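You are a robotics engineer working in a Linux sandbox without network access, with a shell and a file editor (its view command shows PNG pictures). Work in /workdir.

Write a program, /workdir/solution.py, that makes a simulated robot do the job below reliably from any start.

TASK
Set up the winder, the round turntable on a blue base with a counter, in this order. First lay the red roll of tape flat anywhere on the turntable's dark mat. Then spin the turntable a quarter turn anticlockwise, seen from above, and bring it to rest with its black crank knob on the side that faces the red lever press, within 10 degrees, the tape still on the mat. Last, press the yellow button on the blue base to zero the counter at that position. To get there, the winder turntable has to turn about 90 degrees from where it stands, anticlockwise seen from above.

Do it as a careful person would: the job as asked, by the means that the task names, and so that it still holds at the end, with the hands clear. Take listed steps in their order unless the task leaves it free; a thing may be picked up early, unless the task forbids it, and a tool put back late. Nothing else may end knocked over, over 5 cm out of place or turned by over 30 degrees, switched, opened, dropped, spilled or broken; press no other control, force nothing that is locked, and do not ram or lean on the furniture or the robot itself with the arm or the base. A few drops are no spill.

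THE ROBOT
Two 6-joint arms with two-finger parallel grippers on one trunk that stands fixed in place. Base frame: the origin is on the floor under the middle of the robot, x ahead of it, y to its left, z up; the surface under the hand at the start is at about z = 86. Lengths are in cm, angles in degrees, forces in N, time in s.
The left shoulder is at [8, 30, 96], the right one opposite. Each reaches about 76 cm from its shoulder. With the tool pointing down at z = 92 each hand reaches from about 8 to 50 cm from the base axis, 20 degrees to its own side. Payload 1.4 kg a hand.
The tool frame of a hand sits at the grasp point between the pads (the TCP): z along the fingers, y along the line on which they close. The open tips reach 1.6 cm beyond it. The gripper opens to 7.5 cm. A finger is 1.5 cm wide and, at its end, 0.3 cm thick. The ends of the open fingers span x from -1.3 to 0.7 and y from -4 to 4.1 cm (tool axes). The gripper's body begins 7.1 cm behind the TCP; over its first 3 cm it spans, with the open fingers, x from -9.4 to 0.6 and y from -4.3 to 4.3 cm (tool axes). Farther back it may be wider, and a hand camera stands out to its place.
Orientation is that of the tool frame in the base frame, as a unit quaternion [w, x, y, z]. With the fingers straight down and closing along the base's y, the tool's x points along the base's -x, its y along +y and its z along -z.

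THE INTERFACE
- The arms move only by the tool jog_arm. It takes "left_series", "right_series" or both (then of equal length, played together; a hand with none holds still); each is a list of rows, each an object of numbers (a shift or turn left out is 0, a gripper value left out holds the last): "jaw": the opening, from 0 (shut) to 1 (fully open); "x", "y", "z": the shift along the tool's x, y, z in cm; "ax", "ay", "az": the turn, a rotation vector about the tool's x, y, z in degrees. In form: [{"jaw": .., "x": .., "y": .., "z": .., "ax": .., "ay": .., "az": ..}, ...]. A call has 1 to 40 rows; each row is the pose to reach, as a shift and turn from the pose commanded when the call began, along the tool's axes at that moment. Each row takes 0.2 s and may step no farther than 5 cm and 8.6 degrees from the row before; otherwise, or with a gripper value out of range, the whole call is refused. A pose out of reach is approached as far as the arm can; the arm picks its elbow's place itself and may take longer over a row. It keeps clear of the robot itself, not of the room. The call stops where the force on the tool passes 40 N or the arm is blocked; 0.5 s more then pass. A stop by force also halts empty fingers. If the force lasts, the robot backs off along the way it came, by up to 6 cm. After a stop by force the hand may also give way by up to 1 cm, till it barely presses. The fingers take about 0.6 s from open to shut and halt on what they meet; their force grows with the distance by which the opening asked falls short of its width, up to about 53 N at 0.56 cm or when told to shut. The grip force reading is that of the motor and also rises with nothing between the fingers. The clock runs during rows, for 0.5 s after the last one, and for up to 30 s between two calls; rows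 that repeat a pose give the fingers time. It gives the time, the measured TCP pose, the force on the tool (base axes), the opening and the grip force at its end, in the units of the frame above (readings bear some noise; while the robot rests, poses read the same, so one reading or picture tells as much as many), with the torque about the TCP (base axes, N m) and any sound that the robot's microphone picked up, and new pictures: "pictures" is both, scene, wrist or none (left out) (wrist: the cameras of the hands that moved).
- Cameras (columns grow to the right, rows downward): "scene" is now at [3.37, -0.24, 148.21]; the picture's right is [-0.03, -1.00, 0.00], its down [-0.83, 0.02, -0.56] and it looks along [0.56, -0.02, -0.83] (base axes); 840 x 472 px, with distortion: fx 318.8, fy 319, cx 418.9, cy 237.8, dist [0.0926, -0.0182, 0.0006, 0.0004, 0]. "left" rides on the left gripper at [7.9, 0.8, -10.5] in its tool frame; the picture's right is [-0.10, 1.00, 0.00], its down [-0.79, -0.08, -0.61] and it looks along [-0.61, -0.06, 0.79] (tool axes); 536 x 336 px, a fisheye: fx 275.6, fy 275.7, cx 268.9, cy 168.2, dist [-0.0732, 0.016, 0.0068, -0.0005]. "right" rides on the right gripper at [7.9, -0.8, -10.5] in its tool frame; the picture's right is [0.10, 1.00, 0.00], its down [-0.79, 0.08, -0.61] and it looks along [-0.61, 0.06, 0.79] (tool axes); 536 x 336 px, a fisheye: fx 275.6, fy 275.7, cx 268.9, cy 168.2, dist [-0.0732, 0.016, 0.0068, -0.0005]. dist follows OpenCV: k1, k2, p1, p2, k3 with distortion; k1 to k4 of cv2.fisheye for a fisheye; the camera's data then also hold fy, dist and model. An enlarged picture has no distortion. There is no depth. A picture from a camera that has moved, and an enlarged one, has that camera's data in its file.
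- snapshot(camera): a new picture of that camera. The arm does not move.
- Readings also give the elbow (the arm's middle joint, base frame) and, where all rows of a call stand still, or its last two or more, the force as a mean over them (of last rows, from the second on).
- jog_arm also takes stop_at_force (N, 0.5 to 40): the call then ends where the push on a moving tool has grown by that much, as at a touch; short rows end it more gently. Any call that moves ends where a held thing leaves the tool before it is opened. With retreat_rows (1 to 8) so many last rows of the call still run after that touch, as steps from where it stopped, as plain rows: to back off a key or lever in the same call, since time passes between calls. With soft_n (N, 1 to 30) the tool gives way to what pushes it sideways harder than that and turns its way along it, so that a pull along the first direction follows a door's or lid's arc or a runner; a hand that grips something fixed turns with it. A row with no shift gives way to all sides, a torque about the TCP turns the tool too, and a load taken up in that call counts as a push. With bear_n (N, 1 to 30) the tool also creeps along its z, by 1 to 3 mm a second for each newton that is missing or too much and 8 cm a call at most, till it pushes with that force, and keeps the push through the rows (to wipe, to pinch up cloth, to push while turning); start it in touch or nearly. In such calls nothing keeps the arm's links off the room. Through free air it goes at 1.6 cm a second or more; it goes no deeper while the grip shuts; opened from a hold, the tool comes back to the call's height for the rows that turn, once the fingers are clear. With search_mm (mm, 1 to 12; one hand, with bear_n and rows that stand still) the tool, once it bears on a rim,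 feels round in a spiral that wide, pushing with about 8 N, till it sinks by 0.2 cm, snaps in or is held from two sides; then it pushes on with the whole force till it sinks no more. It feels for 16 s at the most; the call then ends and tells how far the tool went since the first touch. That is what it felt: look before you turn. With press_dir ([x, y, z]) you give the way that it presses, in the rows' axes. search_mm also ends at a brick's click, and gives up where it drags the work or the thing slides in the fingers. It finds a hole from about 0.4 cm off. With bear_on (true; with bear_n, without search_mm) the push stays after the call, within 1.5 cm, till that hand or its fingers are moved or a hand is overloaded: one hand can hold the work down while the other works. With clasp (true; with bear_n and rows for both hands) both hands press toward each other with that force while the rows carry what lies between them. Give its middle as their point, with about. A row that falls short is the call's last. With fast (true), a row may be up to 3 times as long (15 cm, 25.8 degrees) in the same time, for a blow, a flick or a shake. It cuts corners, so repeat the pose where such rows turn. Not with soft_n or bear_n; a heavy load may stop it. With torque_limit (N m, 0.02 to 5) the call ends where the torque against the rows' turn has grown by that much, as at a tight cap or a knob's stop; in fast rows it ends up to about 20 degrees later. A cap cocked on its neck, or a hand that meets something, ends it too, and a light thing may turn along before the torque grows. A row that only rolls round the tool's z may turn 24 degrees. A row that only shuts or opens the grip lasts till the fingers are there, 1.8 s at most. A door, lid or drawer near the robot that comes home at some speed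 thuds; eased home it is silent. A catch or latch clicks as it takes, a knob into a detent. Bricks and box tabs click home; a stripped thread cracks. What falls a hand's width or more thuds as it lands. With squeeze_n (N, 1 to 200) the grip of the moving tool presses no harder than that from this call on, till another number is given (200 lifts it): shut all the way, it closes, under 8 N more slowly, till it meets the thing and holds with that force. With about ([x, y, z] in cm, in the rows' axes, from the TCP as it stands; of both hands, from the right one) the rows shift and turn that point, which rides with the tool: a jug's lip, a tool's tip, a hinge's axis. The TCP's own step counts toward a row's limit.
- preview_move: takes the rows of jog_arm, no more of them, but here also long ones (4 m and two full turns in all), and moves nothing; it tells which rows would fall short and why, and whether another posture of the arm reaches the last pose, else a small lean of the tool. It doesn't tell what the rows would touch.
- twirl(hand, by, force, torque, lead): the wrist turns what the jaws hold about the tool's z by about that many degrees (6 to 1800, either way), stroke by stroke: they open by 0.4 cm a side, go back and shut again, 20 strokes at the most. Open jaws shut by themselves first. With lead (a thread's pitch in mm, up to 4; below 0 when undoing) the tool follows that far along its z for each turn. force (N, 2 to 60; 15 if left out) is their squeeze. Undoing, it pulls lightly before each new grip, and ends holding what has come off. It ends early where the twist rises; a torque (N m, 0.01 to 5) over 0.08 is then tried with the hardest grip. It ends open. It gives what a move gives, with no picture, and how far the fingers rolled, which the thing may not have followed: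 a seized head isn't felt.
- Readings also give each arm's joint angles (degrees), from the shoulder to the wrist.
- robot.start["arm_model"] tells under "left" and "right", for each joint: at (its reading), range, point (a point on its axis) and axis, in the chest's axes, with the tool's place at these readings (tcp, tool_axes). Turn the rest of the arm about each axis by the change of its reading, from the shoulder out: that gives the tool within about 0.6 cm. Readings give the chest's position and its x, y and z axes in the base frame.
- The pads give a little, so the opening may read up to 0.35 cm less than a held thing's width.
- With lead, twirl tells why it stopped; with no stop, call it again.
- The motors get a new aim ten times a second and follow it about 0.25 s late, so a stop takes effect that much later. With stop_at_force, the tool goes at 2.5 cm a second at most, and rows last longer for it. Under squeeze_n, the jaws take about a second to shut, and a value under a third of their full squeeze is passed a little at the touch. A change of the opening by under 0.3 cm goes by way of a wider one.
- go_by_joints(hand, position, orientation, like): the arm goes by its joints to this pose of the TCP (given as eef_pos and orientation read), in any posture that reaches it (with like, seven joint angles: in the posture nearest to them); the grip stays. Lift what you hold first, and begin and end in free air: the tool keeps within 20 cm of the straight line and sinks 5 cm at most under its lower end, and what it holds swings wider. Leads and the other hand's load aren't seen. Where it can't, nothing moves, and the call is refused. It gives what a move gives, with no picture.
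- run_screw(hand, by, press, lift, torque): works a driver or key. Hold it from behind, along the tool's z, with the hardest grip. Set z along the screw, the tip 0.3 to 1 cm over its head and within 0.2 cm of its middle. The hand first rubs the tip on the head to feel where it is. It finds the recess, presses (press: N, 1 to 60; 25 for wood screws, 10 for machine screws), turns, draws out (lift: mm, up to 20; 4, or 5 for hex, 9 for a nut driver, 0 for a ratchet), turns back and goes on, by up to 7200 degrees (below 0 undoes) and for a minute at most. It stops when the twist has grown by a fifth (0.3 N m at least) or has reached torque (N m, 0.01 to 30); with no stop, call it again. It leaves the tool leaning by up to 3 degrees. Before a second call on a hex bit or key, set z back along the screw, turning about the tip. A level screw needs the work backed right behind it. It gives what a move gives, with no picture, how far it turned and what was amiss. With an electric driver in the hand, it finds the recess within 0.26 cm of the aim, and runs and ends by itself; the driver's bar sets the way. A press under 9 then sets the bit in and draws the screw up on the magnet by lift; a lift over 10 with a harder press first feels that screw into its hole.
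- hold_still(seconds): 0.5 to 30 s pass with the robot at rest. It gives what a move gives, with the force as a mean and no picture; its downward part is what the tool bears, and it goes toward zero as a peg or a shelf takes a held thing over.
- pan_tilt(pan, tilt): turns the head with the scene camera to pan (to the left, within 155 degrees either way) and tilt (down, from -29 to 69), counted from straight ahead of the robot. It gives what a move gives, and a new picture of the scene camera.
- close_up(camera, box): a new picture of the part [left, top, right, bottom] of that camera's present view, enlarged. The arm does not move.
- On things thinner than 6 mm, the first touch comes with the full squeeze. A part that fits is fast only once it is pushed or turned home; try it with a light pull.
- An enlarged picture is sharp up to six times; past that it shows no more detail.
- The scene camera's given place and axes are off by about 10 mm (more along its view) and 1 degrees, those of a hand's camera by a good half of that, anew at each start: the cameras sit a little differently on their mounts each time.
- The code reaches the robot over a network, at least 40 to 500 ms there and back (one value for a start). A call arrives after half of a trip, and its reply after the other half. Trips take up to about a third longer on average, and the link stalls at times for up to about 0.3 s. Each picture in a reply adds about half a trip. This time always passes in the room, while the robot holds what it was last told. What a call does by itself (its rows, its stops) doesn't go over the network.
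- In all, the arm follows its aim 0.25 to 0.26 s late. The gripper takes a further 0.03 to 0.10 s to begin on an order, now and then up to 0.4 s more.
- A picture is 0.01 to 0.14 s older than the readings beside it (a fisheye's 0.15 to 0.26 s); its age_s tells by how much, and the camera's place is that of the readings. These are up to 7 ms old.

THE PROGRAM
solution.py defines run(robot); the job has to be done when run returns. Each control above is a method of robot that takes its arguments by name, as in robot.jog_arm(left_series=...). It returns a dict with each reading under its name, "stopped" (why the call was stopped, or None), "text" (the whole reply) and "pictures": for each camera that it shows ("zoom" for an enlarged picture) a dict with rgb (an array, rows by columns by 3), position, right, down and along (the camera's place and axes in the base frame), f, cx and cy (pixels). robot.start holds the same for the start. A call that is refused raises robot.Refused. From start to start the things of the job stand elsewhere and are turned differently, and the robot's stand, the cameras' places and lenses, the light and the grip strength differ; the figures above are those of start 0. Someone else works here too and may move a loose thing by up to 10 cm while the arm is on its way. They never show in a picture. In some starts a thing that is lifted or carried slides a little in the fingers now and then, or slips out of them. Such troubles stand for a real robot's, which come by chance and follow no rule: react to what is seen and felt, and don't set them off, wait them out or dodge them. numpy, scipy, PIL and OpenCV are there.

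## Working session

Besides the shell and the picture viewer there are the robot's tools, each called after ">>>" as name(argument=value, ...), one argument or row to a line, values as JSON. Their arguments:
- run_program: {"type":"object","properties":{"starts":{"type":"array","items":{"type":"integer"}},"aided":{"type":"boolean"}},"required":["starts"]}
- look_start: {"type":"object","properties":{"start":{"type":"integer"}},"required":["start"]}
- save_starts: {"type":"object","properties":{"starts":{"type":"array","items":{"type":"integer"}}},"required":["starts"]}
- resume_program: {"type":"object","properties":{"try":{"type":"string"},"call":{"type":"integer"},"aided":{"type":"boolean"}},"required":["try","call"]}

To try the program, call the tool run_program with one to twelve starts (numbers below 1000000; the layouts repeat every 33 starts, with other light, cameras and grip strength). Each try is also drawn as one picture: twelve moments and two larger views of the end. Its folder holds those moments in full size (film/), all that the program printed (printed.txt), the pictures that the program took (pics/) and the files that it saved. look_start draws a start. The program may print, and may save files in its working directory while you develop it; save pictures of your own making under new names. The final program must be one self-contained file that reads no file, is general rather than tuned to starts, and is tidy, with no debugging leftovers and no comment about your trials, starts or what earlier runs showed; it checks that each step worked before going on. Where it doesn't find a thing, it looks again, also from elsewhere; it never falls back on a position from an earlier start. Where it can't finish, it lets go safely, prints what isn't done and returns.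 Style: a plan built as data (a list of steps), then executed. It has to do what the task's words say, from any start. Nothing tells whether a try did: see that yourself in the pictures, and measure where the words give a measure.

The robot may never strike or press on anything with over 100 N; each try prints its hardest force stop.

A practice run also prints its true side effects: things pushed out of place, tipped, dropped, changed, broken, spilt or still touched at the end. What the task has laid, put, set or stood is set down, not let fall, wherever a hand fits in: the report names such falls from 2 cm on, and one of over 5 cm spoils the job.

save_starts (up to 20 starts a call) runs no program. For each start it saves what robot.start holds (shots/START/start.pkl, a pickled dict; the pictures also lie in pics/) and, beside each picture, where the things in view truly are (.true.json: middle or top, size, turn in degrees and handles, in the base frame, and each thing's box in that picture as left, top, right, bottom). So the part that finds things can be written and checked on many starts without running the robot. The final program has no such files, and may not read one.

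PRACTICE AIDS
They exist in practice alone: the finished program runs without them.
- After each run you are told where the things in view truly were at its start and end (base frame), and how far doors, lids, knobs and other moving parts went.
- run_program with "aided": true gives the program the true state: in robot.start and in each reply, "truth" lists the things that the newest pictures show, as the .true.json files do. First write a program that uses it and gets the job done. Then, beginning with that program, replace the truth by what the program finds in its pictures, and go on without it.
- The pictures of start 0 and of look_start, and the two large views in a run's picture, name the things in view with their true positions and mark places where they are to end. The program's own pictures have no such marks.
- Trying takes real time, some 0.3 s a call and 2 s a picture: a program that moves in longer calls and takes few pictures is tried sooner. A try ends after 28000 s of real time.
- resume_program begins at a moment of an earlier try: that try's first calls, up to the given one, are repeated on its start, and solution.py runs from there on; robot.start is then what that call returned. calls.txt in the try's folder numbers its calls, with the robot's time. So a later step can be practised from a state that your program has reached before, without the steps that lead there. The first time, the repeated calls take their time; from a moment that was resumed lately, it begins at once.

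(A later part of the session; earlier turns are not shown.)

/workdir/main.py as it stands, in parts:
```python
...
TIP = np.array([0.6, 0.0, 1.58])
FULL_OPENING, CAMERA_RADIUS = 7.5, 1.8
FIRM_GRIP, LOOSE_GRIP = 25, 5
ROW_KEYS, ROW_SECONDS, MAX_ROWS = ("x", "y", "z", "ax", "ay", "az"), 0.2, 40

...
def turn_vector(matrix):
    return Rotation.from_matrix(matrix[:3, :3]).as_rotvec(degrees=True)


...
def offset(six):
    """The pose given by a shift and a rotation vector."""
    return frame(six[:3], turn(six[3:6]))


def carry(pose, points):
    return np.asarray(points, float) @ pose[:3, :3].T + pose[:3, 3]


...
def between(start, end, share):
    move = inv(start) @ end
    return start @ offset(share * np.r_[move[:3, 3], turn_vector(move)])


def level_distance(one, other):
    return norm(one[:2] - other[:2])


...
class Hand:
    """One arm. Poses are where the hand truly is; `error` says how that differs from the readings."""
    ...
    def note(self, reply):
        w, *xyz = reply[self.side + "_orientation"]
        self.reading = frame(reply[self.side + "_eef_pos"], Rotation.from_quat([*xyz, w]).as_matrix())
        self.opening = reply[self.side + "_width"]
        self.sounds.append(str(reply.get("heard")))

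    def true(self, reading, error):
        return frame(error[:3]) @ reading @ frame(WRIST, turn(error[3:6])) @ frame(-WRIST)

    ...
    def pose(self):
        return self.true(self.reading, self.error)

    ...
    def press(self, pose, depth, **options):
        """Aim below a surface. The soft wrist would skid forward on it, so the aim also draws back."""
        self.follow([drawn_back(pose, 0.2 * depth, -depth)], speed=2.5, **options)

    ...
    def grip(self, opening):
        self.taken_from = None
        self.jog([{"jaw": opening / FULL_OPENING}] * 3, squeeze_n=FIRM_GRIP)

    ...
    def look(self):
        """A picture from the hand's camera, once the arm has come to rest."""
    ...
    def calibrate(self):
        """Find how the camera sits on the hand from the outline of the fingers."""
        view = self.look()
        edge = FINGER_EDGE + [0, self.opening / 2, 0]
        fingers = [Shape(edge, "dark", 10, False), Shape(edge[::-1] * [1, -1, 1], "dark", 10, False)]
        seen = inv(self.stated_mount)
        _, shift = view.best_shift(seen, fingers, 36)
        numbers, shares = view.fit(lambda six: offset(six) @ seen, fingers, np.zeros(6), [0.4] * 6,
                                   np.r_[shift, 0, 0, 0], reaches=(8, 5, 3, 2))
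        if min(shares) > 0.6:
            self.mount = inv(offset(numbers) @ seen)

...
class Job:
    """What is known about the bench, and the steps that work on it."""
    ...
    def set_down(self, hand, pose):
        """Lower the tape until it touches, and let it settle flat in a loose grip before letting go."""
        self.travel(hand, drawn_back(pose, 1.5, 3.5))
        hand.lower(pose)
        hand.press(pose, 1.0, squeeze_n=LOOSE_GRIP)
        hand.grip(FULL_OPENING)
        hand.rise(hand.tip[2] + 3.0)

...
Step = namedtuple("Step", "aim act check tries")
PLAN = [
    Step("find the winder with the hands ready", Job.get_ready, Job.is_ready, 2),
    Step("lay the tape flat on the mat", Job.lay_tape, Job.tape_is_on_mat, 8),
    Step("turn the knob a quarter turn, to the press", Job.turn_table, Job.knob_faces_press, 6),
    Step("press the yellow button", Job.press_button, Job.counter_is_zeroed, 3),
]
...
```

View /workdir/v/a.png

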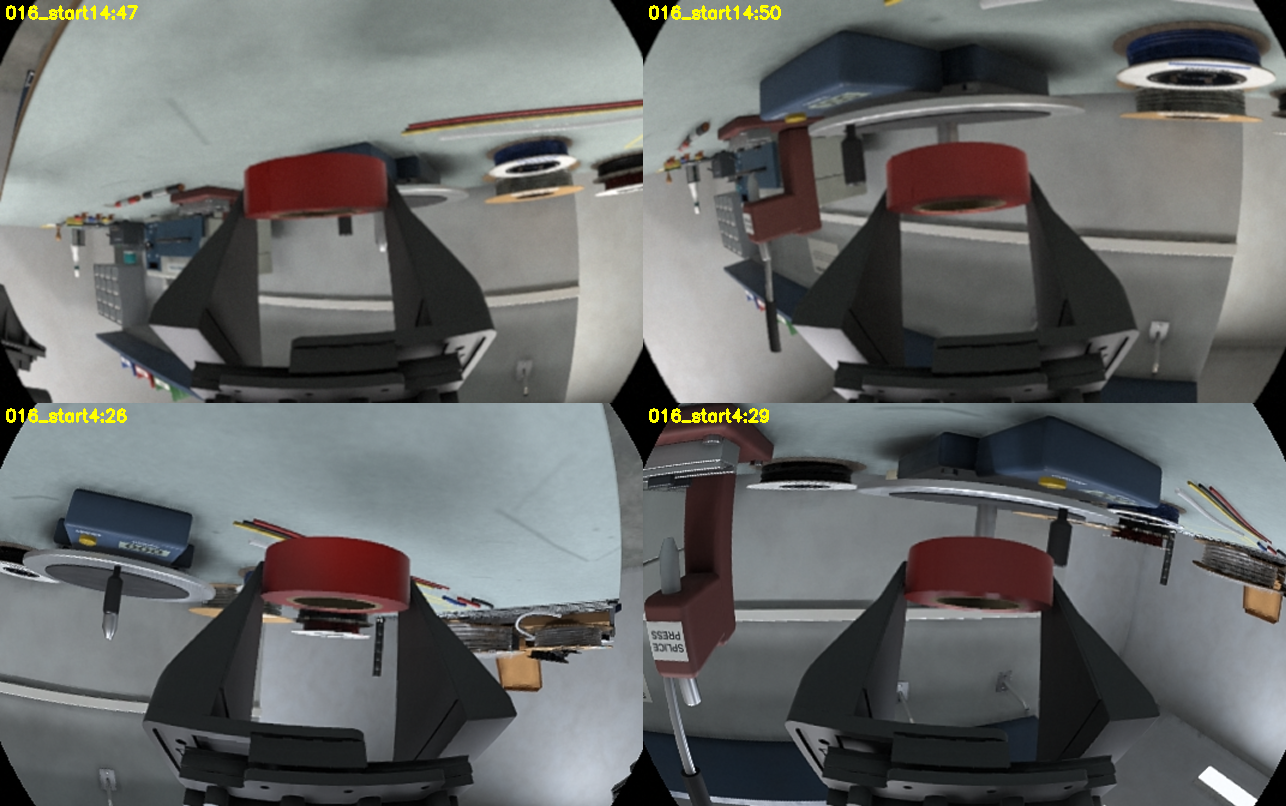

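```bash
cd /workdir && python3 - <<'EOF'
s=open('main.py').read()
def rep(a,b,n=1):
    global s
    assert s.count(a)==n,(a,s.count(a))
    s=s.replace(a,b)
rep('''FIRM_GRIP, LOOSE_GRIP = 25, 5
''','''FIRM_GRIP, LOOSE_GRIPS = 25, (5, 2)
''')
rep('''        hand.press(pose, 1.0, squeeze_n=LOOSE_GRIP)
        hand.grip(FULL_OPENING)
''','''        try:
            for squeeze in LOOSE_GRIPS:
                if hand.pose[2, 3] > pose[2, 3] + 0.3:
                    hand.press(pose, 1.0, squeeze_n=squeeze)
        finally:
            hand.grip(FULL_OPENING)
''')
open('main.py','w').write(s)
EOF
cat > inject.py <<'EOF'


# ---- fault injection (development only): open the fingers once on the way to the mat
_jog = Hand.jog
_STATE = {'done': False, 'job': None}
_init = Job.__init__
def _init2(self, robot):
    _init(self, robot); _STATE['job'] = self
    _STATE['r'] = DROP_AT[int(np.abs(robot.start['pictures']['left']['rgb'].astype(int)).sum()) % len(DROP_AT)]
    _STATE['done'] = _ROBOT.resumed
Job.__init__ = _init2
def _jog2(self, rows, **o):
    job = _STATE['job']
    if self.holding and not _STATE['done'] and 'x' in rows[0]:
        six = lambda r: offset(np.array([r[k] for k in ROW_KEYS]))
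        first = self.aim @ inv(six(rows[-1]))
        fine = [(i, sh, between(six(rows[i - 1]) if i else np.eye(4), six(r), sh)) for i, r in enumerate(rows) for sh in (0.2, 0.4, 0.6, 0.8, 1)]
        for i, sh, m in fine:
            if level_distance(carry(self.true(first @ m, self.error), TIP), job.pivot) < _STATE['r']:
                _STATE['done'] = True
                last = dict(zip(ROW_KEYS, map(float, np.r_[m[:3, 3], turn_vector(m)])))
                self.aim = first @ m
                self.note(self.robot.jog_arm(**{self.side + '_series': rows[:i] + [dict(last, jaw=1.0)] * 3}))
                print('INJECTED at', _STATE['r'], carry(inv(job.winder), self.tip))
                return _jog(self, [{'jaw': 0.0}] * 3)
    return _jog(self, rows, **o)
Hand.jog = _jog2
if STOP_AFTER:
    _lay = PLAN[1]
    PLAN[1] = Step(_lay.aim, _lay.act, _lay.check, STOP_AFTER)
EOF
(cat main.py devtail.py; echo "DROP_AT=[13,14.5,16,17.5,19,20.5]; STOP_AFTER=1"; cat inject.py) > solution.py && python3 -c "import solution" && rm -f notes.txt
```

```text
(no output)
```

>>> run_program(
  starts=[1,8,10,11,20,21,2,26],
)

```text
start 1: the program ran to its end; ended at 52 s after 28 calls; force stops 0; side effects: none; picture: runs/017_start1/film.png
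truly, at the start (base frame, cm): insulating tape middle [47.0, 6.2, 86.9], turned 175.0 degrees; winder mat top [77.0, -12.0, 91.3], turned -90.0 degrees; winder turntable middle [76.8, -12.0, 91.0], turned to 0.0 degrees (shut 0.0, open 360.0); counter reset button middle [60.9, -15.5, 89.7], slid to -0.0 (shut 0.0, open 0.3); test splice middle [45.8, -30.0, 86.8], turned -94.0 degrees; test splice middle [45.8, -45.0, 86.8], turned -89.0 degrees; black cut heat-shrink sleeve middle [56.7, 45.5, 86.4]; red cut wire middle [57.3, 15.5, 86.2]; red cut heat-shrink sleeve middle [59.0, 43.5, 86.4]; black cut wire middle [58.2, 14.8, 86.2]; yellow cut wire middle [59.1, 14.1, 86.2]; cut length of spiral wrap middle [62.9, 15.5, 86.3]; press ram middle [66.5, -42.0, 101.5], slid to -0.0 (shut 0.0, open 3.8); blue tubing reel middle [74.5, 13.0, 87.4], turned -90.0 degrees; press lever middle [66.8, -45.6, 114.0], turned to -0.0 degrees (shut 0.0, open 70.0)
truly, at the end (base frame, cm): insulating tape middle [46.8, 6.0, 86.9], turned 177.0 degrees; winder mat top [77.0, -12.0, 91.3], turned -90.0 degrees; winder turntable middle [76.8, -12.0, 91.0], turned to 0.0 degrees (shut 0.0, open 360.0); counter reset button middle [60.9, -15.5, 89.7], slid to -0.0 (shut 0.0, open 0.3); test splice middle [45.8, -30.0, 86.8], turned -94.0 degrees; test splice middle [45.8, -45.0, 86.8], turned -89.0 degrees; black cut heat-shrink sleeve middle [56.7, 45.5, 86.4]; red cut heat-shrink sleeve middle [59.0, 43.5, 86.4]; blue cut heat-shrink sleeve middle [61.3, 41.5, 86.4]; red cut wire middle [57.3, 15.5, 86.2]; black cut wire middle [58.2, 14.8, 86.2]; press ram middle [66.5, -42.0, 101.5], slid to -0.0 (shut 0.0, open 3.8); yellow cut wire middle [59.1, 14.1, 86.2]; press lever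 middle [66.8, -45.6, 114.0], turned to -0.0 degrees (shut 0.0, open 70.0); cut length of spiral wrap middle [62.9, 15.5, 86.3]
truly, parts that move: winder turntable turns from 0 (shut) to 360 (open) degrees: 0 at the start, 0 to 0 on the way, 0 at the end; counter reset button slides from 0 (shut) to 3 (open) mm: -0 at the start, -0 to -0 on the way, -0 at the end; press ram slides from 0 (shut) to 38 (open) mm: -0 at the start, -0 to -0 on the way, -0 at the end; press lever turns from 0 (shut) to 70 (open) degrees: -0 at the start, -0 to -0 on the way, -0 at the end
While trying to lay the tape flat on the mat: the tape slipped out of the fingers.
Not done: lay the tape flat on the mat; turn the knob a quarter turn, to the press; press the yellow button.

start 8: the program ran to its end; ended at 57 s after 34 calls; force stops 0; side effects: tape was dropped, not set down; insulating tape was let fall 7 cm into its place; picture: runs/017_start8/film.png
truly, at the start (base frame, cm): insulating tape middle [51.7, -6.9, 86.9], turned 95.0 degrees; winder mat top [77.0, -17.0, 91.3], turned -90.0 degrees; winder turntable middle [76.8, -17.0, 91.0], turned to 0.0 degrees (shut 0.0, open 360.0); counter reset button middle [60.9, -20.5, 89.7], slid to -0.0 (shut 0.0, open 0.3); test splice middle [57.7, -40.9, 86.8], turned -94.0 degrees; red cut heat-shrink sleeve middle [59.0, 38.5, 86.4]; blue cut heat-shrink sleeve middle [61.3, 36.5, 86.4]; red cut wire middle [57.3, 10.5, 86.2]; black cut wire middle [58.2, 9.8, 86.2]; yellow cut wire middle [59.1, 9.1, 86.2]; cut length of spiral wrap middle [62.9, 10.5, 86.3]; test splice middle [57.7, -55.9, 86.8], turned -89.0 degrees; press ram middle [66.5, -47.0, 101.5], slid to -0.0 (shut 0.0, open 3.8);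 blue tubing reel middle [74.5, 8.0, 87.4], turned -90.0 degrees; press lever middle [66.8, -50.6, 114.0], turned to -0.0 degrees (shut 0.0, open 70.0); spiral wrap tail middle [54.5, 69.8, 88.3]
truly, at the end (base frame, cm): insulating tape middle [48.8, -27.3, 86.9], turned 38.0 degrees; winder mat top [77.0, -17.0, 91.3], turned -90.0 degrees; winder turntable middle [76.8, -17.0, 91.0], turned to -0.0 degrees (shut 0.0, open 360.0); counter reset button middle [60.9, -20.5, 89.7], slid to -0.0 (shut 0.0, open 0.3); black cut heat-shrink sleeve middle [56.7, 40.5, 86.4]; test splice middle [57.7, -40.9, 86.8], turned -94.0 degrees; red cut heat-shrink sleeve middle [59.0, 38.5, 86.4]; blue cut heat-shrink sleeve middle [61.3, 36.5, 86.4]; test splice middle [57.7, -55.9, 86.8], turned -89.0 degrees; press ram middle [66.5, -47.0, 101.5], slid to -0.0 (shut 0.0, open 3.8); red cut wire middle [57.3, 10.5, 86.2]; black cut wire middle [58.2, 9.8, 86.2]
truly, parts that move: winder turntable turns from 0 (shut) to 360 (open) degrees: 0 at the start, 0 to 0 on the way, -0 at the end; counter reset button slides from 0 (shut) to 3 (open) mm: -0 at the start, -0 to -0 on the way, -0 at the end; press ram slides from 0 (shut) to 38 (open) mm: -0 at the start, -0 to -0 on the way, -0 at the end; press lever turns from 0 (shut) to 70 (open) degrees: -0 at the start, -0 to -0 on the way, -0 at the end
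INJECTED at 16 [-14.38  -6.55   4.35]
While trying to lay the tape flat on the mat: the tape slipped out of the fingers.
Not done: lay the tape flat on the mat; turn the knob a quarter turn, to the press; press the yellow button.

start 10: the program ran to its end; ended at 58 s after 34 calls; force stops 0; side effects: tape was dropped, not set down; insulating tape was let fall 7 cm into its place; picture: runs/017_start10/film.png
truly, at the start (base frame, cm): insulating tape middle [40.7, -0.7, 86.9], turned -126.0 degrees; winder mat top [77.0, -7.0, 91.3], turned -90.0 degrees; winder turntable middle [76.8, -7.0, 91.0], turned to 0.0 degrees (shut 0.0, open 360.0); counter reset button middle [60.9, -10.5, 89.7], slid to -0.0 (shut 0.0, open 0.3); test splice middle [53.3, -25.0, 86.8], turned -94.0 degrees; test splice middle [53.3, -40.0, 86.8], turned -89.0 degrees; red cut wire middle [57.3, 20.5, 86.2]; black cut wire middle [58.2, 19.8, 86.2]; yellow cut wire middle [59.1, 19.1, 86.2]; cut length of spiral wrap middle [62.9, 20.5, 86.3]; black cut heat-shrink sleeve middle [56.7, 50.5, 86.4]; red cut heat-shrink sleeve middle [59.0, 48.5, 86.4]; press ram middle [66.5, -37.0, 101.5], slid to -0.0 (shut 0.0, open 3.8); blue tubing reel middle [74.5, 18.0, 87.4], turned -90.0 degrees; press lever middle [66.8, -40.6, 114.0], turned to -0.0 degrees (shut 0.0, open 70.0)
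truly, at the end (base frame, cm): insulating tape middle [63.5, -21.3, 86.9], turned 17.0 degrees; winder mat top [77.0, -7.0, 91.3], turned -90.0 degrees; winder turntable middle [76.8, -7.0, 91.0], turned to -0.0 degrees (shut 0.0, open 360.0); counter reset button middle [60.9, -10.5, 89.7], slid to -0.0 (shut 0.0, open 0.3); test splice middle [53.3, -40.0, 86.8], turned -89.0 degrees; test splice middle [53.3, -25.0, 86.8], turned -94.0 degrees; press ram middle [66.5, -37.0, 101.5], slid to -0.0 (shut 0.0, open 3.8); black cut heat-shrink sleeve middle [56.7, 50.5, 86.4]; red cut wire middle [57.3, 20.5, 86.2]; red cut heat-shrink sleeve middle [59.0, 48.5, 86.4]; press lever middle [66.8, -40.6, 114.0], turned to -0.0 degrees (shut 0.0, open 70.0); black cut wire middle [58.2, 19.8, 86.2]; blue cut heat-shrink sleeve middle [61.3, 46.5, 86.4]; yellow cut wire middle [59.1, 19.1, 86.2]; cut length of spiral wrap middle [62.9, 20.5, 86.3]
truly, parts that move: winder turntable turns from 0 (shut) to 360 (open) degrees: 0 at the start, 0 to 0 on the way, -0 at the end; counter reset button slides from 0 (shut) to 3 (open) mm: -0 at the start, -0 to -0 on the way, -0 at the end; press ram slides from 0 (shut) to 38 (open) mm: -0 at the start, -0 to -0 on the way, -0 at the end; press lever turns from 0 (shut) to 70 (open) degrees: -0 at the start, -0 to -0 on the way, -0 at the end
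INJECTED at 13 [-9.57 -8.64  4.96]
While trying to lay the tape flat on the mat: the tape slipped out of the fingers.
Not done: lay the tape flat on the mat; turn the knob a quarter turn, to the press; press the yellow button.

start 11: the program ran to its end; ended at 57 s after 34 calls; force stops 0; side effects: tape was dropped, not set down; insulating tape was let fall 8 cm into its place; picture: runs/017_start11/film.png
truly, at the start (base frame, cm): insulating tape middle [39.7, -0.9, 86.9], turned -148.0 degrees; winder mat top [77.0, -17.0, 91.3], turned -90.0 degrees; winder turntable middle [76.8, -17.0, 91.0], turned to 0.0 degrees (shut 0.0, open 360.0); counter reset button middle [60.9, -20.5, 89.7], slid to -0.0 (shut 0.0, open 0.3); test splice middle [41.2, -35.0, 86.8], turned -94.0 degrees; black cut heat-shrink sleeve middle [56.7, 40.5, 86.4]; red cut heat-shrink sleeve middle [59.0, 38.5, 86.4]; blue cut heat-shrink sleeve middle [61.3, 36.5, 86.4]; test splice middle [41.2, -50.0, 86.8], turned -89.0 degrees; red cut wire middle [57.3, 10.5, 86.2]; black cut wire middle [58.2, 9.8, 86.2]; yellow cut wire middle [59.1, 9.1, 86.2]; cut length of spiral wrap middle [62.9, 10.5, 86.3]; blue tubing reel middle [74.5, 8.0, 87.4], turned -90.0 degrees; press ram middle [66.5, -47.0, 101.5], slid to -0.0 (shut 0.0, open 3.8); spiral wrap tail middle [54.5, 69.8, 88.3]
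truly, at the end (base frame, cm): insulating tape middle [54.1, -34.7, 86.9], turned -125.0 degrees; winder mat top [77.0, -17.0, 91.3], turned -90.0 degrees; winder turntable middle [76.8, -17.0, 91.0], turned to 0.0 degrees (shut 0.0, open 360.0); counter reset button middle [60.9, -20.5, 89.7], slid to -0.0 (shut 0.0, open 0.3); test splice middle [41.2, -35.0, 86.8], turned -94.0 degrees; test splice middle [41.2, -50.0, 86.8], turned -89.0 degrees; black cut heat-shrink sleeve middle [56.7, 40.5, 86.4]; red cut heat-shrink sleeve middle [59.0, 38.5, 86.4]; blue cut heat-shrink sleeve middle [61.3, 36.5, 86.4]; red cut wire middle [57.3, 10.5, 86.2]; press ram middle [66.5, -47.0, 101.5], slid to -0.0 (shut 0.0, open 3.8); black cut wire middle [58.2, 9.8, 86.2]
truly, parts that move: winder turntable turns from 0 (shut) to 360 (open) degrees: 0 at the start, 0 to 0 on the way, 0 at the end; counter reset button slides from 0 (shut) to 3 (open) mm: -0 at the start, -0 to -0 on the way, -0 at the end; press ram slides from 0 (shut) to 38 (open) mm: -0 at the start, -0 to -0 on the way, -0 at the end; press lever turns from 0 (shut) to 70 (open) degrees: -0 at the start, -0 to -0 on the way, -0 at the end
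INJECTED at 19 [-17.19  -7.79   4.39]
While trying to lay the tape flat on the mat: the tape slipped out of the fingers.
Not done: lay the tape flat on the mat; turn the knob a quarter turn, to the press; press the yellow button.

start 20: the program ran to its end; ended at 62 s after 34 calls; force stops 0; side effects: tape was dropped, not set down; insulating tape was let fall 7 cm into its place; picture: runs/017_start20/film.png
truly, at the start (base frame, cm): insulating tape middle [47.4, -11.5, 86.9], turned 82.0 degrees; winder mat top [77.0, 3.0, 91.3], turned -90.0 degrees; winder turntable middle [76.8, 3.0, 91.0], turned to 0.0 degrees (shut 0.0, open 360.0); counter reset button middle [60.9, -0.5, 89.7], slid to -0.0 (shut 0.0, open 0.3); red cut wire middle [57.3, 30.5, 86.2]; test splice middle [57.7, -34.4, 86.8], turned -94.0 degrees; black cut wire middle [58.2, 29.8, 86.2]; yellow cut wire middle [59.1, 29.1, 86.2]; cut length of spiral wrap middle [62.9, 30.5, 86.3]; test splice middle [57.7, -49.4, 86.8], turned -89.0 degrees; press ram middle [66.5, -27.0, 101.5], slid to -0.0 (shut 0.0, open 3.8); blue cut heat-shrink sleeve middle [61.3, 56.5, 86.4]; red cut heat-shrink sleeve middle [59.0, 58.5, 86.4]; blue tubing reel middle [74.5, 28.0, 87.4], turned -90.0 degrees; black cut heat-shrink sleeve middle [56.7, 60.5, 86.4]; press lever middle [66.8, -30.6, 114.0], turned to -0.0 degrees (shut 0.0, open 70.0)
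truly, at the end (base frame, cm): insulating tape middle [58.3, 17.6, 87.4], turned 0.0 degrees; winder mat top [77.0, 3.0, 91.3], turned -90.0 degrees; winder turntable middle [76.8, 3.0, 91.0], turned to 0.0 degrees (shut 0.0, open 360.0); counter reset button middle [60.9, -0.5, 89.7], slid to -0.0 (shut 0.0, open 0.3); red cut wire middle [57.3, 30.5, 86.2]; test splice middle [57.7, -34.4, 86.8], turned -94.0 degrees; black cut wire middle [58.2, 29.8, 86.2]; yellow cut wire middle [59.1, 29.1, 86.2]; test splice middle [57.7, -49.4, 86.8], turned -89.0 degrees; cut length of spiral wrap middle [62.9, 30.5, 86.3]; press ram middle [66.5, -27.0, 101.5], slid to -0.0 (shut 0.0, open 3.8); press lever middle [66.8, -30.6, 114.0], turned to -0.0 degrees (shut 0.0, open 70.0); black cut heat-shrink sleeve middle [56.7, 60.5, 86.4]; red cut heat-shrink sleeve middle [59.0, 58.5, 86.4]; blue cut heat-shrink sleeve middle [61.3, 56.5, 86.4]
truly, parts that move: winder turntable turns from 0 (shut) to 360 (open) degrees: 0 at the start, 0 to 0 on the way, 0 at the end; counter reset button slides from 0 (shut) to 3 (open) mm: -0 at the start, -0 to -0 on the way, -0 at the end; press ram slides from 0 (shut) to 38 (open) mm: -0 at the start, -0 to -0 on the way, -0 at the end; press lever turns from 0 (shut) to 70 (open) degrees: -0 at the start, -0 to -0 on the way, -0 at the end
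INJECTED at 14.5 [-11.16   9.15   4.43]
While trying to lay the tape flat on the mat: the tape slipped out of the fingers.
Not done: lay the tape flat on the mat; turn the knob a quarter turn, to the press; press the yellow button.

start 21: the program ran to its end; ended at 63 s after 34 calls; force stops 0; side effects: tape was dropped, not set down; tape doesn't lie flat; insulating tape was let fall 9 cm into its place; picture: runs/017_start21/film.png
truly, at the start (base frame, cm): insulating tape middle [38.1, 24.1, 86.9], turned 13.0 degrees; winder mat top [77.0, 13.0, 91.3], turned -90.0 degrees; winder turntable middle [76.8, 13.0, 91.0], turned to 0.0 degrees (shut 0.0, open 360.0); counter reset button middle [60.9, 9.5, 89.7], slid to -0.0 (shut 0.0, open 0.3); test splice middle [48.0, -20.0, 86.8], turned -89.0 degrees; test splice middle [48.0, -5.0, 86.8], turned -94.0 degrees; red cut wire middle [57.3, 40.5, 86.2]; black cut wire middle [58.2, 39.8, 86.2]; yellow cut wire middle [59.1, 39.1, 86.2]; press ram middle [66.5, -17.0, 101.5], slid to -0.0 (shut 0.0, open 3.8); cut length of spiral wrap middle [62.9, 40.5, 86.3]; press lever middle [66.8, -20.6, 114.0], turned to -0.0 degrees (shut 0.0, open 70.0); oven tray middle [82.0, -42.3, 92.5], slid to 0.0 (shut 0.0, open 16.5); blue tubing reel middle [74.5, 38.0, 87.4], turned -90.0 degrees
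truly, at the end (base frame, cm): insulating tape middle [60.8, 23.6, 87.3], turned 144.0 degrees; winder mat top [77.0, 13.0, 91.3], turned -90.0 degrees; winder turntable middle [76.8, 13.0, 91.0], turned to 0.0 degrees (shut 0.0, open 360.0); counter reset button middle [60.9, 9.5, 89.7], slid to -0.0 (shut 0.0, open 0.3); test splice middle [48.0, -20.0, 86.8], turned -89.0 degrees; red cut wire middle [57.3, 40.5, 86.2]; black cut wire middle [58.1, 39.8, 86.2]; yellow cut wire middle [58.9, 39.2, 86.2]; cut length of spiral wrap middle [63.0, 40.5, 86.3]; test splice middle [48.0, -5.0, 86.8], turned -94.0 degrees; press ram middle [66.5, -17.0, 101.5], slid to -0.0 (shut 0.0, open 3.8); press lever middle [66.8, -20.6, 114.0], turned to -0.0 degrees (shut 0.0, open 70.0)
truly, parts that move: winder turntable turns from 0 (shut) to 360 (open) degrees: 0 at the start, 0 to 0 on the way, 0 at the end; counter reset button slides from 0 (shut) to 3 (open) mm: -0 at the start, -0 to -0 on the way, -0 at the end; press ram slides from 0 (shut) to 38 (open) mm: -0 at the start, -0 to -0 on the way, -0 at the end; press lever turns from 0 (shut) to 70 (open) degrees: -0 at the start, -0 to -0 on the way, -0 at the end; oven tray slides from 0 (shut) to 165 (open) mm: 0 at the start, 0 to 0 on the way, 0 at the end
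INJECTED at 13 [-11.15   6.74   4.76]
While trying to lay the tape flat on the mat: the tape slipped out of the fingers.
Not done: lay the tape flat on the mat; turn the knob a quarter turn, to the press; press the yellow button.

start 2: the program ran to its end; ended at 58 s after 31 calls; force stops 0; side effects: tape was dropped, not set down; insulating tape was let fall 8 cm into its place; picture: runs/017_start2/film.png
truly, at the start (base frame, cm): insulating tape middle [53.6, 7.8, 86.9], turned 92.0 degrees; winder mat top [82.0, -12.0, 91.3], turned -90.0 degrees; winder turntable middle [81.8, -12.0, 91.0], turned to 0.0 degrees (shut 0.0, open 360.0); counter reset button middle [65.9, -15.5, 89.7], slid to -0.0 (shut 0.0, open 0.3); test splice middle [52.4, -30.0, 86.8], turned -94.0 degrees; test splice middle [52.4, -45.0, 86.8], turned -89.0 degrees; red cut wire middle [62.3, 15.5, 86.2]; black cut heat-shrink sleeve middle [61.7, 45.5, 86.4]; black cut wire middle [63.2, 14.8, 86.2]; red cut heat-shrink sleeve middle [64.0, 43.5, 86.4]; yellow cut wire middle [64.1, 14.1, 86.2]; blue cut heat-shrink sleeve middle [66.3, 41.5, 86.4]; cut length of spiral wrap middle [67.9, 15.5, 86.3]; press ram middle [71.5, -42.0, 101.5], slid to -0.0 (shut 0.0, open 3.8); blue tubing reel middle [79.5, 13.0, 87.4], turned -90.0 degrees; press lever middle [71.8, -45.6, 114.0], turned to -0.0 degrees (shut 0.0, open 70.0)
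truly, at the end (base frame, cm): insulating tape middle [63.7, -21.4, 86.9], turned 91.0 degrees; winder mat top [82.0, -12.0, 91.3], turned -90.0 degrees; winder turntable middle [81.8, -12.0, 91.0], turned to 0.0 degrees (shut 0.0, open 360.0); counter reset button middle [65.9, -15.5, 89.7], slid to -0.0 (shut 0.0, open 0.3); test splice middle [52.4, -30.0, 86.8], turned -94.0 degrees; test splice middle [52.4, -45.0, 86.8], turned -89.0 degrees; black cut heat-shrink sleeve middle [61.7, 45.5, 86.4]; red cut heat-shrink sleeve middle [64.0, 43.5, 86.4]; blue cut heat-shrink sleeve middle [66.3, 41.5, 86.4]
truly, parts that move: winder turntable turns from 0 (shut) to 360 (open) degrees: 0 at the start, 0 to 0 on the way, 0 at the end; counter reset button slides from 0 (shut) to 3 (open) mm: -0 at the start, -0 to -0 on the way, -0 at the end; press ram slides from 0 (shut) to 38 (open) mm: -0 at the start, -0 to -0 on the way, -0 at the end; press lever turns from 0 (shut) to 70 (open) degrees: -0 at the start, -0 to -0 on the way, -0 at the end
INJECTED at 20.5 [-18.04 -10.02   3.96]
While trying to lay the tape flat on the mat: the tape slipped out of the fingers.
Not done: lay the tape flat on the mat; turn the knob a quarter turn, to the press; press the yellow button.

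start 26: the program ran to its end; ended at 56 s after 34 calls; force stops 0; side effects: tape was dropped, not set down; insulating tape was let fall 6 cm into its place; picture: runs/017_start26/film.png
truly, at the start (base frame, cm): insulating tape middle [32.7, 11.4, 86.9], turned 97.0 degrees; winder mat top [77.0, 3.0, 91.3], turned -90.0 degrees; winder turntable middle [76.8, 3.0, 91.0], turned to 0.0 degrees (shut 0.0, open 360.0); counter reset button middle [60.9, -0.5, 89.7], slid to -0.0 (shut 0.0, open 0.3); test splice middle [53.7, -30.0, 86.8], turned -89.0 degrees; red cut wire middle [57.3, 30.5, 86.2]; black cut wire middle [58.2, 29.8, 86.2]; yellow cut wire middle [59.1, 29.1, 86.2]; test splice middle [53.7, -15.0, 86.8], turned -94.0 degrees; cut length of spiral wrap middle [62.9, 30.5, 86.3]; press ram middle [66.5, -27.0, 101.5], slid to -0.0 (shut 0.0, open 3.8); blue cut heat-shrink sleeve middle [61.3, 56.5, 86.4]; red cut heat-shrink sleeve middle [59.0, 58.5, 86.4]; blue tubing reel middle [74.5, 28.0, 87.4], turned -90.0 degrees; black cut heat-shrink sleeve middle [56.7, 60.5, 86.4]; press lever middle [66.8, -30.6, 114.0], turned to -0.0 degrees (shut 0.0, open 70.0)
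truly, at the end (base frame, cm): insulating tape middle [59.3, 13.1, 87.2], turned 117.0 degrees; winder mat top [77.0, 3.0, 91.3], turned -90.0 degrees; winder turntable middle [76.8, 3.0, 91.0], turned to 0.0 degrees (shut 0.0, open 360.0); counter reset button middle [60.9, -0.5, 89.7], slid to -0.0 (shut 0.0, open 0.3); test splice middle [53.7, -30.0, 86.8], turned -89.0 degrees; red cut wire middle [57.3, 30.5, 86.2]; black cut wire middle [58.1, 29.8, 86.2]; yellow cut wire middle [59.1, 29.1, 86.2]; test splice middle [53.7, -15.0, 86.8], turned -94.0 degrees; cut length of spiral wrap middle [63.0, 30.5, 86.3]; press ram middle [66.5, -27.0, 101.5], slid to -0.0 (shut 0.0, open 3.8); press lever middle [66.8, -30.6, 114.0], turned to -0.0 degrees (shut 0.0, open 70.0); black cut heat-shrink sleeve middle [56.7, 60.5, 86.4]; red cut heat-shrink sleeve middle [59.0, 58.5, 86.4]; blue cut heat-shrink sleeve middle [61.3, 56.5, 86.4]
truly, parts that move: winder turntable turns from 0 (shut) to 360 (open) degrees: 0 at the start, 0 to 0 on the way, 0 at the end; counter reset button slides from 0 (shut) to 3 (open) mm: -0 at the start, -0 to -0 on the way, -0 at the end; press ram slides from 0 (shut) to 38 (open) mm: -0 at the start, -0 to -0 on the way, -0 at the end; press lever turns from 0 (shut) to 70 (open) degrees: -0 at the start, -0 to -0 on the way, -0 at the end
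INJECTED at 20.5 [-17.13  10.87   4.31]
While trying to lay the tape flat on the mat: the tape slipped out of the fingers.
Not done: lay the tape flat on the mat; turn the knob a quarter turn, to the press; press the yellow button.
```

```bash
cd /workdir && cat main.py devtail.py > solution.py; for s in 1 8 10 11 20 21 2 26; do echo -n "$s: "; grep "^inspect" runs/017_start$s/notes.txt | tail -1 | cut -c1-170; tail -1 runs/017_start$s/calls.txt | cut -c1-80; done; grep -B3 -A1 "left the" runs/017_start1/notes.txt | cut -c1-150
```

```text
1: inspect (array([ 77.51, -12.81,  91.3 ]), -0.4) knob 179.9 None tape [-29.7   18.25  -4.9 ] [-0.  0.  1.] 34.9 [1. 1.] (0.4s)
28 51.7 s close_up
8: inspect (array([ 77.72, -17.84,  91.3 ]), -0.4) knob 179.9 None tape [-27.84 -10.4   -4.75] [0. 0. 1.] 29.7 [1. 1.] (0.5s)
34 57.0 s close_up
10: inspect (array([74.85, -6.86, 91.3 ]), 0.2) knob 179.9 None tape [-13.64 -14.28  -4.21] [-0.01  0.    1.  ] 19.7 [0.99 1.  ] (0.4s)
34 57.5 s close_up
11: inspect (array([ 78.73, -16.62,  91.3 ]), 0.3) knob 179.9 None tape [-22.37 -17.95  -4.8 ] [ 0.   -0.01  1.  ] 28.7 [1. 1.] (0.5s)
34 56.7 s close_up
20: inspect (array([77.21,  3.93, 91.3 ]), 0.1) knob 180.0 None tape [-17.94  14.97  -4.49] [-0.03 -0.01  1.  ] 23.4 [1. 1.] (0.7s)
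34 61.6 s close_up
21: inspect (array([77.18, 13.22, 91.3 ]), 0.4) knob 180.0 None tape [-16.38  10.57  -3.89] [-0.03 -0.12  0.99] 19.5 [0.67 1.  ] (0.4s)
34 62.5 s close_up
2: inspect (array([ 82.37, -11.7 ,  91.3 ]), 0.2) knob 179.9 None tape [-18.02  -9.42  -4.52] [-0.01 -0.    1.  ] 20.3 [1. 1.] (0.5s)
31 57.8 s close_up
26: inspect (array([75.95,  3.4 , 91.3 ]), 0.5) knob 179.9 None tape [-17.32  10.29  -4.47] [ 0.04 -0.04  1.  ] 20.1 [0.97 1.  ] (0.7s)
34 56.2 s close_up
  #22 37.6 r 7 [46.24, 6.97, 89.16] F [-3.4, -3.2, 0.0] w 7.5 el 93.9 
lower [46.68  5.46 88.13] head 41.1 lean 46.0 miss [-0.01  0.03  0.11] tip [47.21  5.96 86.71] (0.0s)
  #23 39.8 r 3 [46.36, 7.08, 89.2] F [-3.3, -1.6, 0.3] w 5.96 el 93.6 
  #24 42.7 r 13 [46.36, 6.83, 94.26] F [1.2, 0.6, -0.5] w 3.57 el 85.6 stopped in row 11 (right hand): the held thing left the tool; the commanded pos
  #25 44.7 r 6 [46.29, 6.9, 95.96] F [0.6, -0.4, -2.2] w 0.0 el 81.4 
```

>>> resume_program(
  try="017_start21",
  call=34,
)

```text
start 21: the program ran to its end; ended at 82 s after 21 calls; force stops 0; side effects: tape was dropped, not set down; tape doesn't lie flat; insulating tape was let fall 9 cm into its place; picture: runs/018_start21/film.png
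truly, at the start (base frame, cm): insulating tape middle [38.1, 24.1, 86.9], turned 13.0 degrees; winder mat top [77.0, 13.0, 91.3], turned -90.0 degrees; winder turntable middle [76.8, 13.0, 91.0], turned to 0.0 degrees (shut 0.0, open 360.0); counter reset button middle [60.9, 9.5, 89.7], slid to -0.0 (shut 0.0, open 0.3); test splice middle [48.0, -20.0, 86.8], turned -89.0 degrees; test splice middle [48.0, -5.0, 86.8], turned -94.0 degrees; red cut wire middle [57.3, 40.5, 86.2]; black cut wire middle [58.2, 39.8, 86.2]; yellow cut wire middle [59.1, 39.1, 86.2]; press ram middle [66.5, -17.0, 101.5], slid to -0.0 (shut 0.0, open 3.8); cut length of spiral wrap middle [62.9, 40.5, 86.3]; press lever middle [66.8, -20.6, 114.0], turned to -0.0 degrees (shut 0.0, open 70.0); oven tray middle [82.0, -42.3, 92.5], slid to 0.0 (shut 0.0, open 16.5); blue tubing reel middle [74.5, 38.0, 87.4], turned -90.0 degrees
truly, at the end (base frame, cm): insulating tape middle [60.8, 23.6, 87.3], turned 144.0 degrees; winder mat top [77.0, 13.0, 91.3], turned -90.0 degrees; winder turntable middle [76.8, 13.0, 91.0], turned to 0.0 degrees (shut 0.0, open 360.0); counter reset button middle [60.9, 9.5, 89.7], slid to -0.0 (shut 0.0, open 0.3); test splice middle [48.0, -20.0, 86.8], turned -89.0 degrees; red cut wire middle [57.3, 40.5, 86.2]; black cut wire middle [58.1, 39.8, 86.2]; yellow cut wire middle [58.9, 39.2, 86.2]; cut length of spiral wrap middle [63.0, 40.5, 86.3]; test splice middle [48.0, -5.0, 86.8], turned -94.0 degrees; press ram middle [66.5, -17.0, 101.5], slid to -0.0 (shut 0.0, open 3.8); press lever middle [66.8, -20.6, 114.0], turned to -0.0 degrees (shut 0.0, open 70.0)
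truly, parts that move: winder turntable turns from 0 (shut) to 360 (open) degrees: 0 at the start, 0 to 0 on the way, 0 at the end; counter reset button slides from 0 (shut) to 3 (open) mm: -0 at the start, -0 to -0 on the way, -0 at the end; press ram slides from 0 (shut) to 38 (open) mm: -0 at the start, -0 to -0 on the way, -0 at the end; press lever turns from 0 (shut) to 70 (open) degrees: -0 at the start, -0 to -0 on the way, -0 at the end; oven tray slides from 0 (shut) to 165 (open) mm: 0 at the start, 0 to 0 on the way, 0 at the end
Not done: find the winder with the hands ready; lay the tape flat on the mat; turn the knob a quarter turn, to the press; press the yellow button.
```

>>> resume_program(
  try="017_start10",
  call=34,
)

```text
start 10: the program ran to its end; ended at 73 s after 21 calls; force stops 0; side effects: tape was dropped, not set down; insulating tape was let fall 7 cm into its place; picture: runs/019_start10/film.png
truly, at the start (base frame, cm): insulating tape middle [40.7, -0.7, 86.9], turned -126.0 degrees; winder mat top [77.0, -7.0, 91.3], turned -90.0 degrees; winder turntable middle [76.8, -7.0, 91.0], turned to 0.0 degrees (shut 0.0, open 360.0); counter reset button middle [60.9, -10.5, 89.7], slid to -0.0 (shut 0.0, open 0.3); test splice middle [53.3, -25.0, 86.8], turned -94.0 degrees; test splice middle [53.3, -40.0, 86.8], turned -89.0 degrees; red cut wire middle [57.3, 20.5, 86.2]; black cut wire middle [58.2, 19.8, 86.2]; yellow cut wire middle [59.1, 19.1, 86.2]; cut length of spiral wrap middle [62.9, 20.5, 86.3]; black cut heat-shrink sleeve middle [56.7, 50.5, 86.4]; red cut heat-shrink sleeve middle [59.0, 48.5, 86.4]; press ram middle [66.5, -37.0, 101.5], slid to -0.0 (shut 0.0, open 3.8); blue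 tubing reel middle [74.5, 18.0, 87.4], turned -90.0 degrees; press lever middle [66.8, -40.6, 114.0], turned to -0.0 degrees (shut 0.0, open 70.0)
truly, at the end (base frame, cm): insulating tape middle [63.5, -21.3, 86.9], turned 17.0 degrees; winder mat top [77.0, -7.0, 91.3], turned -90.0 degrees; winder turntable middle [76.8, -7.0, 91.0], turned to -0.0 degrees (shut 0.0, open 360.0); counter reset button middle [60.9, -10.5, 89.7], slid to -0.0 (shut 0.0, open 0.3); test splice middle [53.3, -40.0, 86.8], turned -89.0 degrees; test splice middle [53.3, -25.0, 86.8], turned -94.0 degrees; black cut heat-shrink sleeve middle [56.7, 50.5, 86.4]; red cut wire middle [57.3, 20.5, 86.2]; red cut heat-shrink sleeve middle [59.0, 48.5, 86.4]; black cut wire middle [58.2, 19.8, 86.2]; press ram middle [66.5, -37.0, 101.5], slid to -0.0 (shut 0.0, open 3.8); blue cut heat-shrink sleeve middle [61.3, 46.5, 86.4]; yellow cut wire middle [59.1, 19.1, 86.2]; press lever middle [66.8, -40.6, 114.0], turned to -0.0 degrees (shut 0.0, open 70.0); cut length of spiral wrap middle [62.9, 20.5, 86.3]
truly, parts that move: winder turntable turns from 0 (shut) to 360 (open) degrees: 0 at the start, 0 to 0 on the way, -0 at the end; counter reset button slides from 0 (shut) to 3 (open) mm: -0 at the start, -0 to -0 on the way, -0 at the end; press ram slides from 0 (shut) to 38 (open) mm: -0 at the start, -0 to -0 on the way, -0 at the end; press lever turns from 0 (shut) to 70 (open) degrees: -0 at the start, -0 to -0 on the way, -0 at the end
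Not done: find the winder with the hands ready; lay the tape flat on the mat; turn the knob a quarter turn, to the press; press the yellow button.
```

>>> resume_program(
  try="017_start20",
  call=34,
)

```text
start 20: the program ran to its end; ended at 80 s after 21 calls; force stops 0; side effects: tape was dropped, not set down; insulating tape was let fall 7 cm into its place; picture: runs/020_start20/film.png
truly, at the start (base frame, cm): insulating tape middle [47.4, -11.5, 86.9], turned 82.0 degrees; winder mat top [77.0, 3.0, 91.3], turned -90.0 degrees; winder turntable middle [76.8, 3.0, 91.0], turned to 0.0 degrees (shut 0.0, open 360.0); counter reset button middle [60.9, -0.5, 89.7], slid to -0.0 (shut 0.0, open 0.3); red cut wire middle [57.3, 30.5, 86.2]; test splice middle [57.7, -34.4, 86.8], turned -94.0 degrees; black cut wire middle [58.2, 29.8, 86.2]; yellow cut wire middle [59.1, 29.1, 86.2]; cut length of spiral wrap middle [62.9, 30.5, 86.3]; test splice middle [57.7, -49.4, 86.8], turned -89.0 degrees; press ram middle [66.5, -27.0, 101.5], slid to -0.0 (shut 0.0, open 3.8); blue cut heat-shrink sleeve middle [61.3, 56.5, 86.4]; red cut heat-shrink sleeve middle [59.0, 58.5, 86.4]; blue tubing reel middle [74.5, 28.0, 87.4], turned -90.0 degrees; black cut heat-shrink sleeve middle [56.7, 60.5, 86.4]; press lever middle [66.8, -30.6, 114.0], turned to -0.0 degrees (shut 0.0, open 70.0)
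truly, at the end (base frame, cm): insulating tape middle [58.3, 17.6, 87.4], turned 0.0 degrees; winder mat top [77.0, 3.0, 91.3], turned -90.0 degrees; winder turntable middle [76.8, 3.0, 91.0], turned to 0.0 degrees (shut 0.0, open 360.0); counter reset button middle [60.9, -0.5, 89.7], slid to -0.0 (shut 0.0, open 0.3); test splice middle [57.7, -34.4, 86.8], turned -94.0 degrees; red cut wire middle [57.3, 30.5, 86.2]; black cut wire middle [58.2, 29.8, 86.2]; yellow cut wire middle [59.1, 29.1, 86.2]; test splice middle [57.7, -49.4, 86.8], turned -89.0 degrees; cut length of spiral wrap middle [62.9, 30.5, 86.3]; press ram middle [66.5, -27.0, 101.5], slid to -0.0 (shut 0.0, open 3.8); press lever middle [66.8, -30.6, 114.0], turned to -0.0 degrees (shut 0.0, open 70.0); black cut heat-shrink sleeve middle [56.7, 60.5, 86.4]; red cut heat-shrink sleeve middle [59.0, 58.5, 86.4]; blue cut heat-shrink sleeve middle [61.3, 56.5, 86.4]
truly, parts that move: winder turntable turns from 0 (shut) to 360 (open) degrees: 0 at the start, 0 to 0 on the way, 0 at the end; counter reset button slides from 0 (shut) to 3 (open) mm: -0 at the start, -0 to -0 on the way, -0 at the end; press ram slides from 0 (shut) to 38 (open) mm: -0 at the start, -0 to -0 on the way, -0 at the end; press lever turns from 0 (shut) to 70 (open) degrees: -0 at the start, -0 to -0 on the way, -0 at the end
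Not done: find the winder with the hands ready; lay the tape flat on the mat; turn the knob a quarter turn, to the press; press the yellow button.
```

>>> resume_program(
  try="017_start2",
  call=31,
)

```text
start 2: the program ran to its end; ended at 76 s after 21 calls; force stops 0; side effects: tape was dropped, not set down; insulating tape was let fall 8 cm into its place; picture: runs/021_start2/film.png
truly, at the start (base frame, cm): insulating tape middle [53.6, 7.8, 86.9], turned 92.0 degrees; winder mat top [82.0, -12.0, 91.3], turned -90.0 degrees; winder turntable middle [81.8, -12.0, 91.0], turned to 0.0 degrees (shut 0.0, open 360.0); counter reset button middle [65.9, -15.5, 89.7], slid to -0.0 (shut 0.0, open 0.3); test splice middle [52.4, -30.0, 86.8], turned -94.0 degrees; test splice middle [52.4, -45.0, 86.8], turned -89.0 degrees; red cut wire middle [62.3, 15.5, 86.2]; black cut heat-shrink sleeve middle [61.7, 45.5, 86.4]; black cut wire middle [63.2, 14.8, 86.2]; red cut heat-shrink sleeve middle [64.0, 43.5, 86.4]; yellow cut wire middle [64.1, 14.1, 86.2]; blue cut heat-shrink sleeve middle [66.3, 41.5, 86.4]; cut length of spiral wrap middle [67.9, 15.5, 86.3]; press ram middle [71.5, -42.0, 101.5], slid to -0.0 (shut 0.0, open 3.8); blue tubing reel middle [79.5, 13.0, 87.4], turned -90.0 degrees; press lever middle [71.8, -45.6, 114.0], turned to -0.0 degrees (shut 0.0, open 70.0)
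truly, at the end (base frame, cm): insulating tape middle [63.7, -21.4, 86.9], turned 91.0 degrees; winder mat top [82.0, -12.0, 91.3], turned -90.0 degrees; winder turntable middle [81.8, -12.0, 91.0], turned to 0.0 degrees (shut 0.0, open 360.0); counter reset button middle [65.9, -15.5, 89.7], slid to -0.0 (shut 0.0, open 0.3); test splice middle [52.4, -30.0, 86.8], turned -94.0 degrees; test splice middle [52.4, -45.0, 86.8], turned -89.0 degrees; black cut heat-shrink sleeve middle [61.7, 45.5, 86.4]; red cut heat-shrink sleeve middle [64.0, 43.5, 86.4]; blue cut heat-shrink sleeve middle [66.3, 41.5, 86.4]
truly, parts that move: winder turntable turns from 0 (shut) to 360 (open) degrees: 0 at the start, 0 to 0 on the way, 0 at the end; counter reset button slides from 0 (shut) to 3 (open) mm: -0 at the start, -0 to -0 on the way, -0 at the end; press ram slides from 0 (shut) to 38 (open) mm: -0 at the start, -0 to -0 on the way, -0 at the end; press lever turns from 0 (shut) to 70 (open) degrees: -0 at the start, -0 to -0 on the way, -0 at the end
Not done: find the winder with the hands ready; lay the tape flat on the mat; turn the knob a quarter turn, to the press; press the yellow button.
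```

```bash
cd /workdir && cut -c1-170 runs/018_start21/notes.txt | head -30; diff <(cat main.py devtail.py) solution.py && echo same; grep -n "LOOSE_GRIPS\|def bend\|STROKE_LOSS" main.py
```

```text
  #1 hold_still 0.5
  #2 snapshot left
  #3 67.4 l 3 [26.07, 35.31, 103.85] F [-0.9, -0.1, -0.7] w 0.0 el 112.2 
  #4 hold_still 0.5
  #5 snapshot left
  #6 hold_still 0.5
  #7 snapshot right
  #8 71.8 r 3 [26.18, -35.44, 103.73] F [1.1, 0.8, 1.9] w 7.5 el 112.0 
  #9 pan_tilt 0 48
  #10 close_up scene [279, 119, 434, 238]
inspect (array([77.18, 13.23, 91.3 ]), 0.4) knob 180.0 None tape [-16.44  10.55  -3.82] [-0.03 -0.12  0.99] 19.5 [0.63 1.  ] (0.6s)
  #11 hold_still 0.5
  #12 snapshot left
  #13 76.9 l 3 [26.07, 35.32, 103.85] F [-1.2, -0.4, 0.6] w 0.0 el 112.2 
  #14 hold_still 0.5
  #15 snapshot left
  #16 79.8 r 3 [26.16, -35.45, 103.7] F [2.3, -0.1, 2.8] w 7.5 el 112.1 
  #17 pan_tilt 0 48
  #18 close_up scene [279, 118, 437, 240]
inspect (array([77.18, 13.23, 91.3 ]), 0.4) knob 180.0 None tape [-16.42  10.56  -3.85] [-0.03 -0.12  0.99] 19.5 [0.69 1.  ] (0.4s)
same
40:FIRM_GRIP, LOOSE_GRIPS = 25, (5, 2)
50:STROKE_LOSS = 2.0
415:    def bend(self, pose):
757:            for squeeze in LOOSE_GRIPS:
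841:        poses = self.stroke(angle + np.sign(angle) * STROKE_LOSS)
```

```bash
cd /workdir && python3 - <<'EOF'
s=open('main.py').read()
def rep(a,b,n=1):
    global s
    assert s.count(a)==n,(a,s.count(a))
    s=s.replace(a,b)
rep('''        """Find how the camera sits on the hand from the outline of the fingers."""
        view = self.look()
''','''        """Find how the camera sits on the hand from the outline of the open fingers."""
        self.grip(FULL_OPENING)
        view = self.look()
''')
open('main.py','w').write(s)
EOF
cat main.py devtail.py > solution.py
```

```text
(no output)
```

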